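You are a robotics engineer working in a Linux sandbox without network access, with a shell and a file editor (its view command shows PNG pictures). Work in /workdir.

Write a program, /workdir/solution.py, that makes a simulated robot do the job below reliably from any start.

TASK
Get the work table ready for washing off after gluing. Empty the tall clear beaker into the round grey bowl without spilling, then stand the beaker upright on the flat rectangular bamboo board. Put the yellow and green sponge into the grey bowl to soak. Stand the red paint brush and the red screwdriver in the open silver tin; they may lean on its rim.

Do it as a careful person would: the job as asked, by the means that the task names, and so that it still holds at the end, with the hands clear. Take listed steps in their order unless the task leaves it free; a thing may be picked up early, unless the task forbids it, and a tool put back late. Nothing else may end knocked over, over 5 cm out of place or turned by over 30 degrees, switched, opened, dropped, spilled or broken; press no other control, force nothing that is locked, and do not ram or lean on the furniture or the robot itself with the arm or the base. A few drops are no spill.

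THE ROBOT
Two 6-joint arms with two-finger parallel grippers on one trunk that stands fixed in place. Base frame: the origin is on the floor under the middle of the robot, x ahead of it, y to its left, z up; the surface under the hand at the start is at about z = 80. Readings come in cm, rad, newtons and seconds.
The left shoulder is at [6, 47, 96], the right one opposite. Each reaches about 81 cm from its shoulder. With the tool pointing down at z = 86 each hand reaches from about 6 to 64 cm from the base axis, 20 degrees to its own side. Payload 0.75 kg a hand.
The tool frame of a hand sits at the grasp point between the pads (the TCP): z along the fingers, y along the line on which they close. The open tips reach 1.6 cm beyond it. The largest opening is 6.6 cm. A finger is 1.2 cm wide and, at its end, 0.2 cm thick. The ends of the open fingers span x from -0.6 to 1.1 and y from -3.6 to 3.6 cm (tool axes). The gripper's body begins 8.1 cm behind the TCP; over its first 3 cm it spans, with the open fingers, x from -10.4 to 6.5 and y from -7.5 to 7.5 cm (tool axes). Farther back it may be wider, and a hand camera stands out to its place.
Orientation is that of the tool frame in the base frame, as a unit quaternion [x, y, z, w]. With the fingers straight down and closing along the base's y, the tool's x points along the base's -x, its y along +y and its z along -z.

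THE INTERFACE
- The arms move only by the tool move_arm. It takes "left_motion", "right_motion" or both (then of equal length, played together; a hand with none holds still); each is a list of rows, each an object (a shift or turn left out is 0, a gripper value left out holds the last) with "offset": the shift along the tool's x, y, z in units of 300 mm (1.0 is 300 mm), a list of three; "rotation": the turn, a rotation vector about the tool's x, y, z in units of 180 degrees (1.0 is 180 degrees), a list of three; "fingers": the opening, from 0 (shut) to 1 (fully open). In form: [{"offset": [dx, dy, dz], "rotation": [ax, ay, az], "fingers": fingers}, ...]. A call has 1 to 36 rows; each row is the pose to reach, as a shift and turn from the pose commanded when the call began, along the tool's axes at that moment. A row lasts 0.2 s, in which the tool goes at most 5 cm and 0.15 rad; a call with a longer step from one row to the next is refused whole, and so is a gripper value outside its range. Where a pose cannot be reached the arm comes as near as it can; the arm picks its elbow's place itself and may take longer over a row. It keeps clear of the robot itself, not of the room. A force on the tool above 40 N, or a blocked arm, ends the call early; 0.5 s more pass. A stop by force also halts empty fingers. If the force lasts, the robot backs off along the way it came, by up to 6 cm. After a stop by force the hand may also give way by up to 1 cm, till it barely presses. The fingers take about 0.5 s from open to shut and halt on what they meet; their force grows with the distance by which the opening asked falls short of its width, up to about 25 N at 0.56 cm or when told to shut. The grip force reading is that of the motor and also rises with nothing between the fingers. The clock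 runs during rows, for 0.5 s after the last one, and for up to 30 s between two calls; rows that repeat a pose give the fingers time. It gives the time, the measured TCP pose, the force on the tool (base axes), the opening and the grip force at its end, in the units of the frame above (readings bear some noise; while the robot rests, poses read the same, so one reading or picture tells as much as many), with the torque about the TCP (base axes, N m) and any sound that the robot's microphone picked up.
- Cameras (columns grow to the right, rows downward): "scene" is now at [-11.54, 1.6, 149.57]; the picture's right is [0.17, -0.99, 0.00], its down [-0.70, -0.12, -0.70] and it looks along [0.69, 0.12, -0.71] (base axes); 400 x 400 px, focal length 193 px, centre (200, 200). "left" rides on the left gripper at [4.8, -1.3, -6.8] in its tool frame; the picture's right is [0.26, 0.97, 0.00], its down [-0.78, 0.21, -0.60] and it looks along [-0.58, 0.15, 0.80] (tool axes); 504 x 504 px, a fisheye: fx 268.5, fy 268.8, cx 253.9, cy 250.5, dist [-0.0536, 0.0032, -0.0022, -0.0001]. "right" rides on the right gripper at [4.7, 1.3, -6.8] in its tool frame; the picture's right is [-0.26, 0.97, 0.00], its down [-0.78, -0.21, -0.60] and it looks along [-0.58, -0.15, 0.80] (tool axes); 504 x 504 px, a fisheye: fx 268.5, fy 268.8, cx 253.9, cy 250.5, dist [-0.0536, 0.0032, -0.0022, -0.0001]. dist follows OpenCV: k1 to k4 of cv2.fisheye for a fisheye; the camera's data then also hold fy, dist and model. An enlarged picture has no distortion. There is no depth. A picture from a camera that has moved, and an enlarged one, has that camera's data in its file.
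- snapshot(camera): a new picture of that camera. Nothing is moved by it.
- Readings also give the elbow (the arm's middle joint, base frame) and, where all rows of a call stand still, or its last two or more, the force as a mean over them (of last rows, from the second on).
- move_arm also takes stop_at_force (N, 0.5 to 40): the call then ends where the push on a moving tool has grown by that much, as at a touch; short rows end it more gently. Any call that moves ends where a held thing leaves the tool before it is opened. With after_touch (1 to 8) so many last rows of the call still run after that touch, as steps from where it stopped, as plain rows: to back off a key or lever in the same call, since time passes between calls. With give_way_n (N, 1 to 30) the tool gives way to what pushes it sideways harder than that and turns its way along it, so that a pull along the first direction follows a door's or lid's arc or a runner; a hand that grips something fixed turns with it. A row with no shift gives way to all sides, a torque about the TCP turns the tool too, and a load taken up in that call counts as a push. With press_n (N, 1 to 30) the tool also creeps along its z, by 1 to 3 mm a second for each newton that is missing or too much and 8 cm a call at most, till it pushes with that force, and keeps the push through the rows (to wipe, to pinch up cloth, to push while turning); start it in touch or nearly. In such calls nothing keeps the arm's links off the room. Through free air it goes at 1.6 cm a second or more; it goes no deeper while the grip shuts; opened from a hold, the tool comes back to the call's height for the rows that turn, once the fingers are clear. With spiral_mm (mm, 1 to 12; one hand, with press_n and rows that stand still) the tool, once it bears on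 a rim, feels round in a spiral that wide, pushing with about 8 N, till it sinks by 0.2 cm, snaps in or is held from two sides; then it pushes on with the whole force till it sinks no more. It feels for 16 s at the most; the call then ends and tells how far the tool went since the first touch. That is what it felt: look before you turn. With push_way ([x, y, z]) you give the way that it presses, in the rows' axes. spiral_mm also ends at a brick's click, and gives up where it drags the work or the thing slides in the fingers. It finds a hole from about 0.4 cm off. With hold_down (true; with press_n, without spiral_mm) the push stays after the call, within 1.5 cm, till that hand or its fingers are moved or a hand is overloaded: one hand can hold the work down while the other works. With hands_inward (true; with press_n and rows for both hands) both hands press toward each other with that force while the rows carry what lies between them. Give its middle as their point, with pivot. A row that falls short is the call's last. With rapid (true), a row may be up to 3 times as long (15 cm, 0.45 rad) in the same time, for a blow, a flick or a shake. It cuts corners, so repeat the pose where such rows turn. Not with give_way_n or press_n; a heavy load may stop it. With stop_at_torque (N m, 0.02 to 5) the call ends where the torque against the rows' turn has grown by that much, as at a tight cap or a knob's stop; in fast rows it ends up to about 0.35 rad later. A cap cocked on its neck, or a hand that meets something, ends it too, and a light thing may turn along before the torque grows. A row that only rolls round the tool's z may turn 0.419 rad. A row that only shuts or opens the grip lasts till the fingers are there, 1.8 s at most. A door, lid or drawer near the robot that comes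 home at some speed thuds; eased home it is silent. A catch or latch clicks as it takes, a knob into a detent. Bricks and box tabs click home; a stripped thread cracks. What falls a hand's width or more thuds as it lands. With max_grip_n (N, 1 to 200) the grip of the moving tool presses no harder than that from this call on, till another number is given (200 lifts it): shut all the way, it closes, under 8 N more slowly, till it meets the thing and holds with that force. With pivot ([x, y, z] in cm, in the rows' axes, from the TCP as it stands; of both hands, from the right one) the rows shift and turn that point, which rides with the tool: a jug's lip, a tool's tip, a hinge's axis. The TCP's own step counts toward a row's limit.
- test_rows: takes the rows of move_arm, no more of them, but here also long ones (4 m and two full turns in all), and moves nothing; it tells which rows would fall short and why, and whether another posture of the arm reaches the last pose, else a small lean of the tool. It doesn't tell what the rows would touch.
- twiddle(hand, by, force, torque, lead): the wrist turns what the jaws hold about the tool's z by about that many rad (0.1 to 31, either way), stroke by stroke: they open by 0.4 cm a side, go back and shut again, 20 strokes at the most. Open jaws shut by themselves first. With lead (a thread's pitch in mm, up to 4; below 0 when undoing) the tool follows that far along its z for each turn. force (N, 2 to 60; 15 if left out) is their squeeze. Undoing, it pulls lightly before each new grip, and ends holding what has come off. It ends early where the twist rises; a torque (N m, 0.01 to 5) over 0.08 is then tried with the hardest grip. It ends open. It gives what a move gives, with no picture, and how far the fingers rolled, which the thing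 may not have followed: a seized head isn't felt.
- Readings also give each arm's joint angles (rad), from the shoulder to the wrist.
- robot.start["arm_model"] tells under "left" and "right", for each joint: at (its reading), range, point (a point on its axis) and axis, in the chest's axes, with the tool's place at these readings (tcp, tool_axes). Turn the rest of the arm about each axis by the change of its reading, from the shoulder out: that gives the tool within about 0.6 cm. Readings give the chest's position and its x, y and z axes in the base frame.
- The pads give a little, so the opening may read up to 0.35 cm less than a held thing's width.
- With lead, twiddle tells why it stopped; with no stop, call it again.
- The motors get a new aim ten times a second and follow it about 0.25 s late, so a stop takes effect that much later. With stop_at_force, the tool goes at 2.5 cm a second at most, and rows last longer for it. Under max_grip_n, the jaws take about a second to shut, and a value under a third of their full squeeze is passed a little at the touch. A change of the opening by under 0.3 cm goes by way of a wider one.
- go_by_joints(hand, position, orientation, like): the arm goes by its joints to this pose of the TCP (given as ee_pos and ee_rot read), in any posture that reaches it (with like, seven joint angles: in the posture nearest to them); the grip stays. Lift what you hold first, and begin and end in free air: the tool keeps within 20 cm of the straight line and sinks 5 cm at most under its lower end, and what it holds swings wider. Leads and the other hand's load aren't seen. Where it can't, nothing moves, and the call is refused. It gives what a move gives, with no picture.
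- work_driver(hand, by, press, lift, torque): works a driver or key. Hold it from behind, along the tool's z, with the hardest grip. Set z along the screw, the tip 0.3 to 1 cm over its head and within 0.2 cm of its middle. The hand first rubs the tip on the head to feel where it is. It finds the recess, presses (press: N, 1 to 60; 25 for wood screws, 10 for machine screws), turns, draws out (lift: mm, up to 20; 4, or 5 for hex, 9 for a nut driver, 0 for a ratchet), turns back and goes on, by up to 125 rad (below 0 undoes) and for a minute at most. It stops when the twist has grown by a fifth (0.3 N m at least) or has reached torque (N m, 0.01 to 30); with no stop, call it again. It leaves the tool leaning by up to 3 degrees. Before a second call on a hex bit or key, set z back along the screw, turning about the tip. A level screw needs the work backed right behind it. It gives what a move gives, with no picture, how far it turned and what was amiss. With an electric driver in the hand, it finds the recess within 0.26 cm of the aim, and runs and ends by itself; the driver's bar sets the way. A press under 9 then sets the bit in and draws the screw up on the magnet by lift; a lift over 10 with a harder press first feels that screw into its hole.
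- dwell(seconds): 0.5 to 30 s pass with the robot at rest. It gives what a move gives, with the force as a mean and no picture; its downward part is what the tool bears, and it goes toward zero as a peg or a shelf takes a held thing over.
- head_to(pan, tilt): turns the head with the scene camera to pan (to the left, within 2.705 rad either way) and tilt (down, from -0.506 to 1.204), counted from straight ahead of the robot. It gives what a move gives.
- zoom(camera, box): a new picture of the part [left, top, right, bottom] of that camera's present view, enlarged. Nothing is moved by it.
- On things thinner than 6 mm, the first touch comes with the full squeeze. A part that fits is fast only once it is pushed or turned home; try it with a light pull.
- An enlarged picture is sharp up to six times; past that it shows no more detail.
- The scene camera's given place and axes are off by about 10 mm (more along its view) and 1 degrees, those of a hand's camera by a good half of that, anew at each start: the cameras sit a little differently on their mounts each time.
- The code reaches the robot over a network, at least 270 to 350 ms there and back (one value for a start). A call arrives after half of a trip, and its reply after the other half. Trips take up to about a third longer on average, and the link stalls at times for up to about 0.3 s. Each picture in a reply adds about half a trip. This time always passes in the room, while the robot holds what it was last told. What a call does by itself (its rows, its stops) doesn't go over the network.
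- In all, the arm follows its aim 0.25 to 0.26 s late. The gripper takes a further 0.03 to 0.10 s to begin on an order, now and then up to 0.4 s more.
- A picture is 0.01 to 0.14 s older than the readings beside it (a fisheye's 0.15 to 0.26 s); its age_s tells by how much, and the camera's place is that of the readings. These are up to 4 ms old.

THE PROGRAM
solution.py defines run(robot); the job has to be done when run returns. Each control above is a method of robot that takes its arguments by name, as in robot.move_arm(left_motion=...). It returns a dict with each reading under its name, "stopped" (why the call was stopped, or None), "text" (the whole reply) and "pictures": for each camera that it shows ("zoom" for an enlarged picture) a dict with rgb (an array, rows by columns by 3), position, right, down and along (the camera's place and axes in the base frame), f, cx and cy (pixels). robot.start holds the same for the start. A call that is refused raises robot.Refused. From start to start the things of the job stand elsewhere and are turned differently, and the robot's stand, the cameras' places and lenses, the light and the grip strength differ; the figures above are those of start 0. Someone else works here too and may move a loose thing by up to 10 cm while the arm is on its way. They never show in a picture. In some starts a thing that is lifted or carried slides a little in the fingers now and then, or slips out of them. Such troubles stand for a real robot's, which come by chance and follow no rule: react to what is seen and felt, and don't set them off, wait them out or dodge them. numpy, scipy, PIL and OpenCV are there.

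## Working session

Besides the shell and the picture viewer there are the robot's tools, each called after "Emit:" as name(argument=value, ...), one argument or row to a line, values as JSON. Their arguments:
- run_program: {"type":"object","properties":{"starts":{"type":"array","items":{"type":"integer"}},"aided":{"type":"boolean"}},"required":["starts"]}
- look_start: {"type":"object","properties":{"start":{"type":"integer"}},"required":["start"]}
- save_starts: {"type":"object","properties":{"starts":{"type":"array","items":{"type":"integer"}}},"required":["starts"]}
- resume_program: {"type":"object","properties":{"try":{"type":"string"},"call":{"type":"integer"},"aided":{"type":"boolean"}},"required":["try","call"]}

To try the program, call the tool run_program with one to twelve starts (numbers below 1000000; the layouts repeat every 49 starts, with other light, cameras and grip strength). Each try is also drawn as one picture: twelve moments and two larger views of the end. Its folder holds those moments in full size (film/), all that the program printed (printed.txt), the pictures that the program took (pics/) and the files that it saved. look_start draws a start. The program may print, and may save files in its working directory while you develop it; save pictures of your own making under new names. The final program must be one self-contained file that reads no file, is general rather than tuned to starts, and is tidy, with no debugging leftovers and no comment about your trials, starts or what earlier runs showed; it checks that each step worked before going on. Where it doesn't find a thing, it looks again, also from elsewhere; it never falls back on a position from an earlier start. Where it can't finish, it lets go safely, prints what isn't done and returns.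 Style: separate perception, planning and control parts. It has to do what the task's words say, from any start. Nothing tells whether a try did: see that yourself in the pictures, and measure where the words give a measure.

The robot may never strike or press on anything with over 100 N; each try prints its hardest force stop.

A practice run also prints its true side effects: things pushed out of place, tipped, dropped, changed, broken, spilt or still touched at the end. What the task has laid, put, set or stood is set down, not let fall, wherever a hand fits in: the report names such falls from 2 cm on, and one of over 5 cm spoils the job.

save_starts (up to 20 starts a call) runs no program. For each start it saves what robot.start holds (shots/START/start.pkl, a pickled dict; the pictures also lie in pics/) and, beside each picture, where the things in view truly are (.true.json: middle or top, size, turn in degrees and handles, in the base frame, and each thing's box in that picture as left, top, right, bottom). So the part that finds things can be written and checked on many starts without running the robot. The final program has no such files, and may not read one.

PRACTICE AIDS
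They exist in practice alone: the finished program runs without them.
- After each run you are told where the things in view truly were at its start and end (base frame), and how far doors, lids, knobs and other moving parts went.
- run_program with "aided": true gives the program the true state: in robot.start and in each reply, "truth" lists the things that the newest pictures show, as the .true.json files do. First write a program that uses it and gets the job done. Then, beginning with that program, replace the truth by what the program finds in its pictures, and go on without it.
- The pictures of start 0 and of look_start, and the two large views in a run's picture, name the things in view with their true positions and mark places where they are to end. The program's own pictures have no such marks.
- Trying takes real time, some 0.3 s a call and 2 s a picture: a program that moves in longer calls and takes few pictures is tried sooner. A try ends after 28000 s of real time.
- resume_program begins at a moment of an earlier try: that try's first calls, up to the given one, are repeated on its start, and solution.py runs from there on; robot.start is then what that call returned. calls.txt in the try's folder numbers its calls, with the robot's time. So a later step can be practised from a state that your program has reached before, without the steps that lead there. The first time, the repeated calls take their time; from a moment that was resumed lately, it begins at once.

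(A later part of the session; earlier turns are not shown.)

```bash
cd /workdir && wc -l src/*.py && cat src/a_geometry.py src/b_models.py src/c_camera.py
```

```text
   73 src/a_geometry.py
  184 src/b_models.py
  162 src/c_camera.py
  178 src/d_find.py
   80 src/e_scene.py
  141 src/e_z_eyes.py
  283 src/f_plan.py
  133 src/g_control.py
  288 src/h_job.py
 1522 total
"""Clear the gluing table: empty the beaker, soak the sponge, stand the two tools in the tin.

Lengths are in cm, angles in rad, places in the robot's base frame.
Parts: geometry and models, perception, planning, control, and the job itself.
"""
from dataclasses import dataclass, field, replace
from itertools import combinations, product

import cv2
import numpy as np
from scipy.optimize import least_squares
from scipy.spatial.transform import Rotation

# ======================================================================================
# Geometry and models
# ======================================================================================

TABLE = 80.0
DEG = np.pi / 180
UP = np.array([0.0, 0.0, 1.0])


class Trouble(Exception):
    """A step did not go as planned; the message tells what was seen or felt."""


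def unit(v):
    v = np.asarray(v, float)
    return v / (np.linalg.norm(v, axis=-1, keepdims=True) + 1e-12)


def heading(angle):
    return np.array([np.cos(angle), np.sin(angle), 0.0])


def bearing(v):
    return float(np.arctan2(v[1], v[0]))


def wrap(angle, period=2 * np.pi):
    return (angle + period / 2) % period - period / 2


def at_height(point, z):
    return np.array([point[0], point[1], z], float)


def rot_x(a):
    c, s = np.cos(a), np.sin(a)
    return np.array([[1, 0, 0], [0, c, -s], [0, s, c]])


def rot_y(a):
    c, s = np.cos(a), np.sin(a)
    return np.array([[c, 0, s], [0, 1, 0], [-s, 0, c]])


def rot_z(a):
    c, s = np.cos(a), np.sin(a)
    return np.array([[c, -s, 0], [s, c, 0], [0, 0, 1]])


def tipped(toward, angle):
    """The turn that tips an upright thing's top by an angle toward a compass direction."""
    return rot_z(toward) @ rot_y(angle) @ rot_z(-toward)


def turn_of(vector):
    return cv2.Rodrigues(np.asarray(vector, float))[0]


def vector_of(turn):
    return cv2.Rodrigues(np.ascontiguousarray(turn))[0].ravel()


def drum(low, low_radius, high, high_radius):
    """Corners of an upright cone section."""
    spokes = np.array([heading(a) for a in np.arange(0, 360, 15) * DEG])
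    return np.vstack([spokes * r + UP * z for z, r in
                      zip(np.linspace(low, high, 4), np.linspace(low_radius, high_radius, 4))])


def slab(length, width, low, high, bevel):
    """Corners of a flat block with cut corners."""
    x, y = length / 2, width / 2
    quarter = [(x, 0), (x, y - bevel), (x - bevel, y), (x / 2, y), (0, y)]
    return np.array([(i * u, j * v, z) for (u, v), i, j, z in product(quarter, (-1, 1), (-1, 1), (low, high))])


def shank(colour, *sections):
    """Convex pieces of a long part, from its sections (place along it, half width, half height)."""
    angles = np.arange(22.5, 360, 45) * DEG
    rings = [np.column_stack([np.full(8, x), 1.08 * w * np.cos(angles), 1.08 * h * np.sin(angles)])
             for x, w, h in sections]
    return [(colour, np.vstack(pair)) for pair in zip(rings, rings[1:])]


@dataclass
class Model:
    """A kind of thing about its middle: size, convex parts by colour, and the ways it can lie."""
    size: tuple
    parts: list
    period: float = 0.0             # the turn after which it looks the same; 0 if it is round
    foot_radius: float = 0.0        # of open vessels only
    rolls: tuple = (0.0,)
    least_match: float = 0.6


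BEAKER, BOWL, BOARD, SPONGE = "beaker", "bowl", "board", "sponge"
BRUSH, DRIVER, TIN = "paint brush", "screwdriver", "tin"

MODELS = {
    BOWL: Model((14.4, 14.4, 6.0), [("slate", drum(-3, 6.3, 3, 7.15))], foot_radius=6.1),
    BOARD: Model((20.0, 14.0, 1.9), [("bamboo", slab(20, 14, -0.6, 0.95, 0.1))], np.pi),
    TIN: Model((7.3, 7.3, 8.5), [("dark", drum(4.25, 3.5, 4.25, 3.5)), ("steel", drum(-4.25, 3.6, 4.1, 3.6))],
               foot_radius=3.6, least_match=0.76),
    SPONGE: Model((9.0, 6.0, 3.2), [("green", slab(9, 6, 0.9, 1.6, 0.5)), ("yellow", slab(9, 6, -1.6, 0.9, 0.5))],
                  np.pi, rolls=(0.0, np.pi, np.pi / 2, -np.pi / 2)),
    BRUSH: Model((16.5, 3.8, 1.2),
                 shank("red", (-8.25, 0.35, 0.3), (-7.6, 0.8, 0.45), (-6.4, 1.0, 0.5), (-2.6, 0.55, 0.4),
                       (-1.4, 0.8, 0.45), (1.25, 1.7, 0.55))
                 + shank(None, (1.3, 1.85, 0.6), (3.9, 1.85, 0.6))
                 + shank("dark", (4.0, 1.85, 0.5), (6.1, 1.9, 0.45), (8.2, 1.9, 0.3)), 2 * np.pi),
    DRIVER: Model((13.5, 2.3, 2.2),
                  shank("pink", (-6.75, 0.8, 0.8), (-6.2, 1.1, 1.1), (-1.2, 1.12, 1.12), (1.25, 0.9, 0.9))
                  + shank("thin", (1.5, 0.35, 0.35), (4.1, 0.27, 0.27), (6.7, 0.25, 0.25)), 2 * np.pi),
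    BEAKER: Model((9.0, 9.0, 12.0), [("water", drum(-4.9, 3.7, -3.15, 3.8)), (None, drum(-6, 3.75, 6, 4.5))],
                  foot_radius=3.75),
}


@dataclass
class Thing:
    """A thing with its pose, in the base frame or, while it is held, in the hand's."""
    name: str
    middle: np.ndarray
    axes: np.ndarray

    @classmethod
    def lying(cls, name, place, yaw=0.0, roll=0.0, on=TABLE):
        axes = rot_z(yaw) @ rot_x(roll)
        return cls(name, at_height(place, on + np.abs(axes[2]) @ MODELS[name].size / 2), axes)

    @property
    def model(self):
        return MODELS[self.name]

    @property
    def half(self):
        return np.array(self.model.size) / 2

    @property
    def top(self):
        return self.middle[2] + np.abs(self.axes[2]) @ self.half

    @property
    def yaw(self):
        return bearing(self.axes[:, 0])

    def place(self, points):
        return self.middle + np.asarray(points) @ self.axes.T

    def skin(self):
        return self.place(np.vstack([corners for _, corners in self.model.parts]))

    def nudged(self, shift=(0, 0, 0), turn=(0, 0, 0)):
        return Thing(self.name, self.middle + shift, turn_of(turn) @ self.axes)

    def in_hand(self, tcp, axes):
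        return Thing(self.name, axes.T @ (self.middle - tcp), axes.T @ self.axes)

    def in_room(self, tcp, axes):
        return Thing(self.name, tcp + axes @ self.middle, axes @ self.axes)

    def apart_from(self, other):
        """How far its farthest point lies from where it does in another pose on the table."""
        turn = abs(wrap(self.yaw - other.yaw, self.model.period)) if self.model.period else 0.0
        return np.linalg.norm(self.middle - other.middle) + turn * self.half[0]

    def distance(self, points):
        """Distance of points from a vessel's wall, or from the box round any other thing."""
        local, half = (points - self.middle) @ self.axes, self.half
        if self.model.foot_radius:
            foot = np.array([self.model.foot_radius, -half[2]])
            wall = half[1:] - foot
            section = np.stack([np.hypot(local[..., 0], local[..., 1]), local[..., 2]], -1) - foot
            along = np.clip(section @ wall / (wall @ wall), 0, 1)
            return np.linalg.norm(section - along[..., None] * wall, axis=-1)
        beyond = np.abs(local) - half
        return np.linalg.norm(np.maximum(beyond, 0), axis=-1) + np.minimum(beyond.max(-1), 0)


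class ArmModel:
    """Kinematics and bulk of one arm; `q` are its six joint angles."""
    UPPER, FORE, HAND, BEND = 30.594, 30.0, 19.98, 0.1974
    REACH = 59.0                    # of the wrist from the shoulder, short of a straight elbow
    OPEN, TIP = 6.6, 1.6
    LIMITS = np.array([[-1.9, 1.9], [-1.6, 1.2], [0.3, 3.0], [-1.5, 1.5], [-1.75, 2.15], [-3.0, 3.0]])

    def __init__(self, side):
        self.side = side
        self.mirror = 1 if side == "left" else -1
        self.shoulder = np.array([6.0, 47.0 * self.mirror, 96.0])
        self.signs = np.array([-self.mirror, 1, 1, -self.mirror, 1, -self.mirror])

    def chain(self, q):
        """Elbow, wrist, TCP and the tool's axes."""
        q = q * self.signs
        swing = rot_z(q[0])
        forearm = swing @ rot_y(q[1] + q[2])
        axes = forearm @ rot_z(q[3]) @ rot_y(q[4]) @ rot_z(q[5])
        elbow = self.shoulder + self.UPPER * swing @ rot_y(q[1] + self.BEND)[:, 2]
        wrist = elbow + self.FORE * forearm[:, 2]
        return elbow, wrist, wrist + self.HAND * axes[:, 2], axes

    def pose(self, q):
        return self.chain(q)[2:]

    def joints(self, tcp, axes):
        """The elbow-up posture with an unflipped wrist for a pose, or None."""
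        wrist = tcp - self.HAND * axes[:, 2] - self.shoulder
        span = np.linalg.norm(wrist)
        if not 15 < span < self.REACH + 0.6:
            return None
        swing, slope = bearing(wrist), np.arccos(wrist[2] / span)
        upper = slope - np.arccos((self.UPPER ** 2 + span ** 2 - self.FORE ** 2) / (2 * self.UPPER * span))
        fore = slope + np.arccos((self.FORE ** 2 + span ** 2 - self.UPPER ** 2) / (2 * self.FORE * span))
        rest = (rot_z(swing) @ rot_y(fore)).T @ axes
        twist = wrap(bearing(rest[:, 2]), np.pi) if abs(rest[1, 2]) > 1e-7 else 0.0
        rest = rot_z(-twist) @ rest
        q = self.signs * [swing, upper - self.BEND, fore - upper + self.BEND, twist,
                          np.arctan2(rest[0, 2], rest[2, 2]), np.arctan2(rest[1, 0], rest[1, 1])]
        return q if ((q > self.LIMITS[:, 0]) & (q < self.LIMITS[:, 1])).all() else None

    def drawn_in(self, tcp, axes, stretch=0.0):
        """The TCP, moved level toward the shoulder as far as it takes to be in reach."""
        wrist = tcp - self.HAND * axes[:, 2] - self.shoulder
        level = at_height(wrist, 0)
        excess = np.linalg.norm(level) - np.sqrt(max((self.REACH + stretch) ** 2 - wrist[2] ** 2, 0))
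        return tcp - max(excess, 0) * unit(level)

    def in_plane(self, tcp, pitch=0.0, roll=0.0):
        """Tool axes with the fingers in the arm's plane, raised outward by `pitch` from straight down."""
        return rot_z(bearing(tcp - self.shoulder)) @ rot_y(np.pi - pitch) @ rot_z(roll)

    def balls(self, q, width):
        """Middles and radii of balls that cover the arm; the first ten are the fingers'."""
        elbow, wrist, tcp, axes = self.chain(q)
        finger = [(0.25, 0.3, 1.1, 0.5), (0.25, 0.55, -0.2, 0.8), (0.3, 0.85, -1.8, 1.2),
                  (0.4, 1.15, -3.8, 1.7), (0.5, 1.4, -6.3, 2.4)]
        hand = [(x, s * (width / 2 + y), z, r) for (x, y, z, r), s in product(finger, (-1, 1))]
        hand += [(x, y, -9.6, 2.0) for x, y in product((-1.6, 1.6), (-6, -3, 0, 3, 6))]
        hand += [(5.2, -1.5 * self.mirror, -7.6, 1.9), (-5.5, 0, -12, 3), (-9.2, 0, -12.2, 3.2), (0, 0, -14, 4.2)]
        hand = np.array(hand)
        links = np.vstack([np.linspace(wrist, elbow, 9), np.linspace(elbow, self.shoulder, 9)[1:5]])
        return (np.vstack([tcp + hand[:, :3] @ axes.T, links]),
                np.concatenate([hand[:, 3], np.full(len(links), 4.2)]))


# ======================================================================================
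# Perception: cameras
# ======================================================================================

class Camera:
    """A picture with its camera; `fix` is a correction (shift, turn) in the camera's own axes."""

    def __init__(self, picture, fix=None):
        self.picture = picture
        self.rgb = picture["rgb"]
        self.eye = np.array(picture["position"], float)
        axes = np.column_stack([picture["right"], picture["down"], picture["along"]])
        self.axes = turn_of(vector_of(axes))
        if fix is not None:
            self.eye = self.eye + self.axes @ fix[:3]
            self.axes = self.axes @ turn_of(fix[3:])
        self.focal = np.array([picture["f"], picture.get("fy", picture["f"])])
        self.centre = np.array([picture["cx"], picture["cy"]]) - 0.5
        self.fisheye = picture.get("dist")

    def project(self, points):
        local = (np.asarray(points, float) - self.eye) @ self.axes
        if self.fisheye is None:
            return local[..., :2] / np.maximum(local[..., 2:], 1e-3) * self.focal + self.centre
        radius = np.linalg.norm(local[..., :2], axis=-1, keepdims=True) + 1e-9
        angle = np.arctan2(radius, local[..., 2:])
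        bent = angle * np.polyval([*self.fisheye[::-1], 1.0], angle ** 2)
        return local[..., :2] / radius * bent * self.focal + self.centre

    def shows(self, pixels, margin=0.0):
        last = np.array(self.rgb.shape[1::-1]) - 1
        return ((pixels >= margin) & (pixels <= last - margin)).all(-1)

    def across(self, points, tangents):
        """Pixels of an outline, and its directions along and across in the picture."""
        pixels = self.project(points)
        along = unit(self.project(points + 0.01 * tangents) - pixels)
        return pixels, along, along[:, ::-1] * [1, -1]


def sample(image, pixels):
    pixels = np.asarray(pixels, np.float32)
    if pixels.ndim == 2:
        return sample(image, pixels[None])[0]
    return cv2.remap(image, pixels[..., 0], pixels[..., 1], cv2.INTER_LINEAR)


def blurred(image, sigma):
    return cv2.GaussianBlur(np.asarray(image, np.float32), (0, 0), sigma)


def ramp(value, low, high):
    return np.clip((value - low) / (high - low), 0, 1)


def paint(canvas, pixels, value):
    hull = cv2.convexHull(np.round(np.clip(pixels, -4000, 4000) * 16).astype(np.int32))
    cv2.fillConvexPoly(canvas, hull, value, cv2.LINE_8, 4)


def line_outline(*ends, count=12):
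    """Points and tangents along straight edges, each given by its two ends."""
    steps = np.linspace(0.08, 0.92, count)[:, None]
    ends = np.array(ends, float)
    return (np.vstack([a + (b - a) * steps for a, b in ends]),
            np.repeat(unit(ends[:, 1] - ends[:, 0]), count, axis=0))


def circle_outline(middle, radius, count=60):
    spokes = np.array([heading(a) for a in np.arange(count) * 2 * np.pi / count])
    return middle + radius * spokes, np.cross(UP, spokes)


def find_edges(camera, image, outline, reach):
    """Look across an outline for the strongest edge within `reach` pixels.

    In a one-channel image only rising edges count. Gives pixels, normals and strengths.
    """
    pixels, along, normal = camera.across(*outline)
    steps = np.arange(-reach - 1, reach + 1.01, 0.5)
    lines = pixels[:, None] + steps[None, :, None] * normal[:, None]
    profile = sum(sample(image, lines + k * along[:, None]) for k in (-3, -1, 1, 3)) / 4
    slope = profile[:, 2:] - profile[:, :-2]
    if slope.ndim == 3:
        slope = np.linalg.norm(slope, axis=2)
    steps = steps[1:-1]
    best = np.argmax((slope * np.exp(-0.5 * (steps / reach) ** 2))[:, 1:-1], axis=1) + 1
    before, peak, after = (slope[np.arange(len(best)), best + k] for k in (-1, 0, 1))
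    bend = np.minimum(before - 2 * peak + after, -1e-9)
    shift = steps[best] + 0.5 * np.clip(0.5 * (before - after) / bend, -1, 1)
    return pixels + shift[:, None] * normal, normal, peak * camera.shows(pixels, reach + 4)


def mount_outline(side):
    """Edges of the robot's own deck and shoulder plate, dark to bright across each."""
    plate, deck, cable_box = 84.43, 83.3, 88.96
    corners = [(16.24, 42.79, plate), (10.21, 36.76, plate), (1.79, 36.76, plate),
               (-2.95, 41.5, plate), (-11, 41.5, plate)]
    points, tangents = line_outline(*zip(corners[1:], corners),
                                    ((17.855, 44, deck), (17.855, 28, deck)),
                                    ((-11, 42.88, cable_box), (-2, 42.88, cable_box)))
    return (points, tangents) if side == "left" else (points * [1, -1, 1], tangents * [-1, 1, -1])


def calibrate_head(pictures):
    """The head camera's mounting error, from a picture of each of the robot's shoulder plates."""
    spread = np.array([1, 1, 2, 0.02, 0.02, 0.02])
    views = [(picture, mount_outline(side)) for side, picture in pictures.items()]

    def best_shift(picture, outline):
        down, right = np.gradient(blurred(np.log(picture["rgb"].mean(2) + 10), 2))
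        pixels, _, normal = Camera(picture).across(*outline)
        tries = pixels + np.array(list(product(range(-80, 81, 2), repeat=2)))[:, None]
        rise = sample(right, tries) * normal[:, 0] + sample(down, tries) * normal[:, 1]
        return tries[np.clip(rise, -0.005, 0.025).mean(1).argmax()]

    def rough_misfit(fix):
        return np.concatenate([(Camera(picture, fix).project(outline[0]) - pixels).mean(0) / 2
                               for (picture, outline), pixels in zip(views, shifted)] + [fix / spread])

    def misfit(fix):
        gaps = [((Camera(picture, fix).project(outline[0]) - pixels) * normal).sum(1)[strength > 1]
                for (picture, outline), (pixels, normal, strength) in zip(views, edges)]
        return np.concatenate(gaps + [0.2 * fix / spread])

    shifted = [best_shift(*view) for view in views]
    fix = least_squares(rough_misfit, np.zeros(6), x_scale=spread).x
    for reach in (8, 4, 2):
        edges = [find_edges(Camera(picture, fix), blurred(picture["rgb"].mean(2), 0.8), outline, reach)
                 for picture, outline in views]
        fix = least_squares(misfit, fix, x_scale=spread, loss="cauchy", f_scale=reach / 4).x
    if np.sum(np.abs(misfit(fix)) < 0.6) < 80:
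        raise Trouble("the head camera does not show the robot's shoulder plates clearly")
    return fix


def calibrate_hand(pictures, tcp, axes):
    """A hand camera's mounting error, and the pixels its open fingers cover.

    The fingers are what stays dark in pictures from several places; the last one is from the given pose.
    """
    light = np.max([blurred(p["rgb"].max(2) / np.percentile(p["rgb"], 95), 0.7) for p in pictures], axis=0)
    dark = ramp(light, 0.7, 0.3).astype(np.float32)
    camera, half, reach = Camera(pictures[-1]), 16, 55
    tips, seen = [], []
    for side in (-1, 1):
        wedge = tcp + (np.array([[0.6, 3.3, 1.6], [-0.6, 3.3, 1.6], [1.3, 4.0, -0.5]]) * [1, side, 1]) @ axes.T
        pixels = camera.project(wedge)
        template = np.zeros((2 * half + 1,) * 2, np.float32)
        paint(template, 2 * (pixels - pixels[0]) + half, 1)
        patch = cv2.getRectSubPix(dark, (2 * (half + reach) + 1,) * 2, pixels[0].tolist())
        misfit, _, best, _ = cv2.minMaxLoc(cv2.matchTemplate(patch, template, cv2.TM_SQDIFF))
        if misfit > 0.05 * template.size:
            return None
        tips.append(wedge[0])
        seen.append(pixels[0] + best - reach)
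    spread = np.array([0.5, 0.5, 0.8, 0.01, 0.01, 0.01])
    fit = least_squares(lambda fix: np.append(Camera(pictures[-1], fix).project(tips) - seen, fix / spread),
                        np.zeros(6), x_scale=spread)
    return (fit.x, cv2.dilate(dark, np.ones((5, 5), np.uint8)) > 0.6) if fit.cost < 14 else None
```

```bash
cd /workdir && cat src/d_find.py src/e_scene.py
```

```text
# ======================================================================================
# Perception: things
# ======================================================================================

def colour_cast(images):
    """The colour that the white table has in these pictures, scaled to a mean of 1."""
    pixels = np.vstack([image[::3, ::3].reshape(-1, 3) for image in images]).astype(float)
    pixels = pixels[pixels.max(1) < 245]
    pixels = pixels[pixels.min(1) > np.percentile(pixels.min(1), 80)]
    return np.median(pixels / pixels.mean(1, keepdims=True), axis=0)


def colour_maps(rgb, cast):
    """For each colour of the models, how well every pixel agrees with it (0 to 1)."""
    image = blurred(rgb / cast, 0.7) + 2
    light = image.mean(2) / np.percentile(image.min(2), 90)
    r, g, b = np.moveaxis(image, 2, 0)
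    red, yellow = (r - g) / (r + g), (g - b) / (g + b)
    blue = blurred((b - r) / (b + r), 1.0)
    cyan = blurred(0.35 * yellow - red, 1.0) * ramp(np.hypot(red, yellow), 0.12, 0.09)
    plain = ramp(np.hypot(red, yellow), 0.16, 0.09)
    reddish = ramp(red, 0.16, 0.28) * ramp(yellow, 0.13, 0.08)
    rosy = ramp(blurred(yellow * reddish, 2) / (blurred(reddish, 2) + 1e-3), -0.005, -0.035)
    disc = cv2.getStructuringElement(cv2.MORPH_ELLIPSE, (11, 11))
    ridge = cv2.morphologyEx(light, cv2.MORPH_CLOSE, disc) - cv2.morphologyEx(light, cv2.MORPH_OPEN, disc)
    maps = {
        "red": reddish * (1 - 0.7 * rosy),
        "pink": reddish * (0.3 + 0.7 * rosy),
        "green": ramp(red, -0.05, -0.11) * ramp(yellow, 0.02, 0.06),
        "yellow": ramp(yellow, 0.08, 0.14) * ramp(np.abs(red - 0.015), 0.07, 0.045),
        "bamboo": ramp(yellow, 0.07, 0.12) * ramp(np.abs(red - 0.07), 0.09, 0.065) * ramp(light, 0.3, 0.4),
        "slate": ramp(cyan, 0.008, 0.02) * ramp(blue, 0.02, 0.04) * ramp(light, 0.25, 0.35),
        "water": ramp(cyan, 0.011, 0.022) * ramp(light, 0.4, 0.55),
        "dark": ramp(light, 0.48, 0.36) * ramp(np.hypot(red, yellow), 0.22, 0.14),
        "robot": ramp(light, 0.6, 0.5) * ramp(np.hypot(red, yellow), 0.2, 0.12),
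        "steel": ramp(np.abs(light - 0.58), 0.26, 0.18) * ramp(np.abs(blue + 0.02), 0.07, 0.04) * plain,
        "thin": cv2.dilate(ramp(ridge, 0.1, 0.25) * plain, np.ones((3, 3), np.uint8)),
        "table": ramp(light, 0.55, 0.65) * ramp(np.abs(blue + 0.04), 0.08, 0.06),
        "tint": yellow,
    }
    return {name: values.astype(np.float32) for name, values in maps.items()}


def climb(score, steps, rounds):
    """The changes, one for each step size, that give the best score; by ever shorter strides."""
    best = np.zeros(len(steps))
    straight = np.eye(len(steps))
    slanted = [(a + sign * b) * 0.7 for a, b in combinations(straight, 2) for sign in (1, -1)]
    directions = straight, np.array(slanted)
    top = score(best)
    for scale in 0.5 ** np.arange(rounds):
        for sweep in range(10):
            before = top
            for stride in directions[sweep % 2] * steps * scale:
                for tried in (best + stride, best - stride):
                    value = score(tried)
                    if value > top:
                        best, top = tried, value
                        break
            if top == before and sweep:
                break
    return best


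@dataclass
class Sighting:
    thing: Thing
    match: float                    # how well its outlines and colours agree, where it can be seen
    seen: float                     # the share of it that can be seen

    @property
    def score(self):
        return self.match * self.seen ** 0.3

    @property
    def sure(self):
        return self.seen > 0.35 and self.match > self.thing.model.least_match


class View:
    """One picture, in which things are found by drawing their models and comparing colours."""

    def __init__(self, camera, cast):
        self.camera = camera
        self.colours = colour_maps(camera.rgb, cast)
        self.unblocked = np.ones(camera.rgb.shape[:2], np.uint8)
        self.counted = self.unblocked

    def pixels_per_cm(self, point):
        ends = self.camera.project([point, point + self.camera.axes[:, 0]])
        return float(np.linalg.norm(ends[1] - ends[0]))

    def block(self, middles, radii):
        """Take what is dark within these balls to be the robot, behind which nothing is seen."""
        robot = np.zeros_like(self.unblocked)
        for middle, radius in zip(middles, radii):
            centre = np.clip(self.camera.project(middle), -4000, 4000).astype(int)
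            cv2.circle(robot, centre.tolist(), int(min(radius * self.pixels_per_cm(middle), 400)), 1, -1)
        robot &= self.colours["robot"] > 0.5
        self.unblocked &= 1 - cv2.dilate(robot, np.ones((3, 3), np.uint8))

    def leave_out(self, things=(), wall_of=None):
        """From now on pay no heed to these things' pixels, nor to the near wall of a vessel."""
        covered = np.zeros_like(self.unblocked)
        if wall_of is not None:
            radius, _, rim = wall_of.half
            paint(covered, self.camera.project(wall_of.skin()), 1)
            paint(covered, self.camera.project(wall_of.place(drum(rim, radius, rim, radius))), 0)
        for thing in things:
            for colour, corners in thing.model.parts:
                if colour or thing.name != BEAKER:
                    paint(covered, self.camera.project(thing.place(corners)), 1)
        self.counted = self.unblocked & (1 - cv2.dilate(covered, np.ones((3, 3), np.uint8)))

    def compare(self, thing):
        parts = [(colour, thing.place(corners)) for colour, corners in thing.model.parts if colour]
        parts.sort(key=lambda part: -np.linalg.norm(part[1].mean(0) - self.camera.eye))
        outlines = [self.camera.project(corners) for _, corners in parts]
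        halo = int(np.clip(1.1 * self.pixels_per_cm(thing.middle), 3, 20))
        low = np.floor(np.vstack(outlines).min(0)).astype(int) - halo
        high = np.ceil(np.vstack(outlines).max(0)).astype(int) + halo
        first, last = np.maximum(low, 0), np.minimum(high, self.counted.shape[::-1])
        if (last <= first).any() or (high - low).max() > 800:
            return Sighting(thing, 0.0, 0.0)
        colours = sorted({colour for colour, _ in parts})
        drawing = np.zeros((high - low)[::-1], np.uint8)
        for (colour, _), outline in zip(parts, outlines):
            paint(drawing, outline - low, colours.index(colour) + 1)
        areas = np.bincount(drawing.ravel(), minlength=len(colours) + 1)
        drawing = drawing[first[1] - low[1]:last[1] - low[1], first[0] - low[0]:last[0] - low[0]]
        window = np.s_[first[1]:last[1], first[0]:last[0]]
        counted, spread = self.counted[window] > 0, np.ones((2 * halo + 1,) * 2, np.uint8)
        totals = np.zeros(3)
        for label, colour in enumerate(colours, 1):
            inside, shown = drawing == label, self.colours[colour][window]
            around = (cv2.dilate(inside.view(np.uint8), spread) > 0) & ~inside & counted
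            spill = shown[around].sum() / (np.count_nonzero(around) + 1) if colour not in ("thin", "steel") else 0
            inside &= counted
            totals += (np.array([shown[inside].sum() * (1 - spill), np.count_nonzero(inside), areas[label]])
                       / np.sqrt(areas[label] + 30))
        return Sighting(thing, totals[0] / (totals[1] + 1e-6), totals[1] / (totals[2] + 1e-6))

    def refine(self, thing, rounds=5):
        """The best sighting near a pose, sliding and turning it on the table."""
        def moved(change):
            return thing.nudged(rot_z(thing.yaw) @ at_height(change, 0), UP * change[2:].sum())

        steps = [0.8, 0.8] + [8 * DEG] * bool(thing.model.period)
        return self.compare(moved(climb(lambda change: self.compare(moved(change)).score, steps, rounds)))

    def search(self, name):
        """The best sighting of a thing anywhere on the table in this picture."""
        model = MODELS[name]
        grid = np.stack(np.meshgrid(np.arange(20.0, 80), np.arange(-70.0, 71), indexing="ij"), -1)
        best = Sighting(None, 0.0, 0.0)
        for roll in model.rolls:
            main = 1 if roll else 0
            colour = model.parts[main][0]
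            patch = Thing.lying(name, (0, 0), 0, roll).place(np.vstack([c for k, c in model.parts if k == colour]))
            spot = (patch.min(0) + patch.max(0)) / 2
            pixels = self.camera.project(np.dstack([grid, np.full(grid.shape[:2], spot[2])]))
            shown = sample(blurred(self.colours[colour] * self.counted, 2), pixels)
            size = np.sqrt(np.ptp(patch[:, 0]) * np.ptp(patch[:, 1]))
            blobs = blurred(shown, size / 3) - blurred(shown, size / 1.5)
            peaks = np.argwhere((blobs == cv2.dilate(blobs, np.ones((5, 5), np.uint8))) & (blobs > 0.1))
            for peak in sorted(map(tuple, peaks), key=lambda peak: -blobs[peak])[:4]:
                yaws = np.arange(0, model.period or 0.1, 15 * DEG)
                tries = [self.compare(Thing.lying(name, grid[peak] - (rot_z(yaw) @ spot)[:2], yaw, roll))
                         for yaw in yaws]
                for half in np.array_split(tries, min(len(tries), 2)):
                    start = max(half, key=lambda sighting: sighting.score)
                    if start.score > 0.25:
                        best = max(best, self.refine(start.thing, 2), key=lambda sighting: sighting.score)
            if best.score > 0.8:
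                break
        return self.refine(best.thing) if best.thing else best


@dataclass
class Scene:
    """What is known of the table: the things of the job, and where it is bare or cluttered."""
    things: dict = field(default_factory=dict)
    stowed: dict = field(default_factory=dict)      # thing -> the thing it has been put in or on
    bare: np.ndarray = None
    clutter: np.ndarray = None

    CORNER = np.array([15.0, -75.0])
    CELLS = np.dstack([*np.mgrid[15:91, -75:76], np.full((76, 151), TABLE)])
    CLUTTER_HEIGHT = 4.0

    def cell(self, points):
        index = np.clip(np.round(points[..., :2] - self.CORNER).astype(int), 0, np.array(self.bare.shape) - 1)
        return index[..., 0], index[..., 1]

    def floor(self, points):
        return TABLE + self.CLUTTER_HEIGHT * self.clutter[self.cell(points)]

    def bare_spots(self):
        return self.CELLS[::3, ::3][self.bare[::3, ::3]]

    def has_room_for(self, thing):
        skin = thing.skin()
        return self.bare[self.cell(skin)].all() and all(
            other.distance(skin).min() > 2 for other in self.things.values() if other.name != thing.name)

    def supposing(self, thing):
        return replace(self, things={**self.things, thing.name: thing})

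    def map_table(self, views):
        bare, clutter = np.zeros((2, *self.CELLS.shape[:2]), bool)
        for view in views:
            view.leave_out(self.things.values())
            pixels = view.camera.project(self.CELLS)
            seen, table = sample(view.counted, pixels) > 0, sample(view.colours["table"], pixels) > 0.5
            bare |= seen & table
            clutter |= seen & ~table
        block = np.ones((3, 3), np.uint8)
        self.bare = cv2.erode(cv2.morphologyEx(bare.view(np.uint8), cv2.MORPH_CLOSE, block), block) > 0
        self.clutter = cv2.dilate(cv2.morphologyEx((clutter & ~bare).view(np.uint8), cv2.MORPH_OPEN, block), block) > 0

    def update(self, views, held=()):
        """Find what lies on the table in these views. Gives the names of what has moved or gone."""
        changed = set()
        for name in MODELS:
            if name in self.stowed or any(thing.name == name for thing in held):
                continue
            for view in views:
                view.leave_out([thing for thing in self.things.values() if thing.name != name] + list(held))
            old = self.things.get(name)
            new = self.follow(name, old, views)
            if new is old:
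                continue
            changed.add(name)
            if new is None:
                del self.things[name]
                continue
            self.things[name] = new
            for rider, carrier in self.stowed.items():
                if carrier == name and old is not None:
                    self.things[rider] = self.things[rider].nudged(new.middle - old.middle)
        return changed

    @staticmethod
    def follow(name, old, views):
        """A thing's pose now: the old one unless the views show that it is elsewhere, or gone (None)."""
        found = max((view.search(name) for view in views), key=lambda sighting: sighting.score)
        if old is None:
            return found.thing if found.sure else None
        there = max((view.compare(old) for view in views), key=lambda sighting: sighting.seen)
        gone = there.seen > 0.45 and there.match < MODELS[name].least_match - 0.15
        elsewhere = (found.sure and np.linalg.norm(found.thing.middle - old.middle) < 14
                     and found.thing.apart_from(old) > 0.5 and found.score > there.score + 0.08
                     and (found.match > there.match + 0.08 or there.seen < 0.2))
        if not gone and not elsewhere:
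            return old
        return found.thing if found.sure and found.seen > 0.6 else None
```

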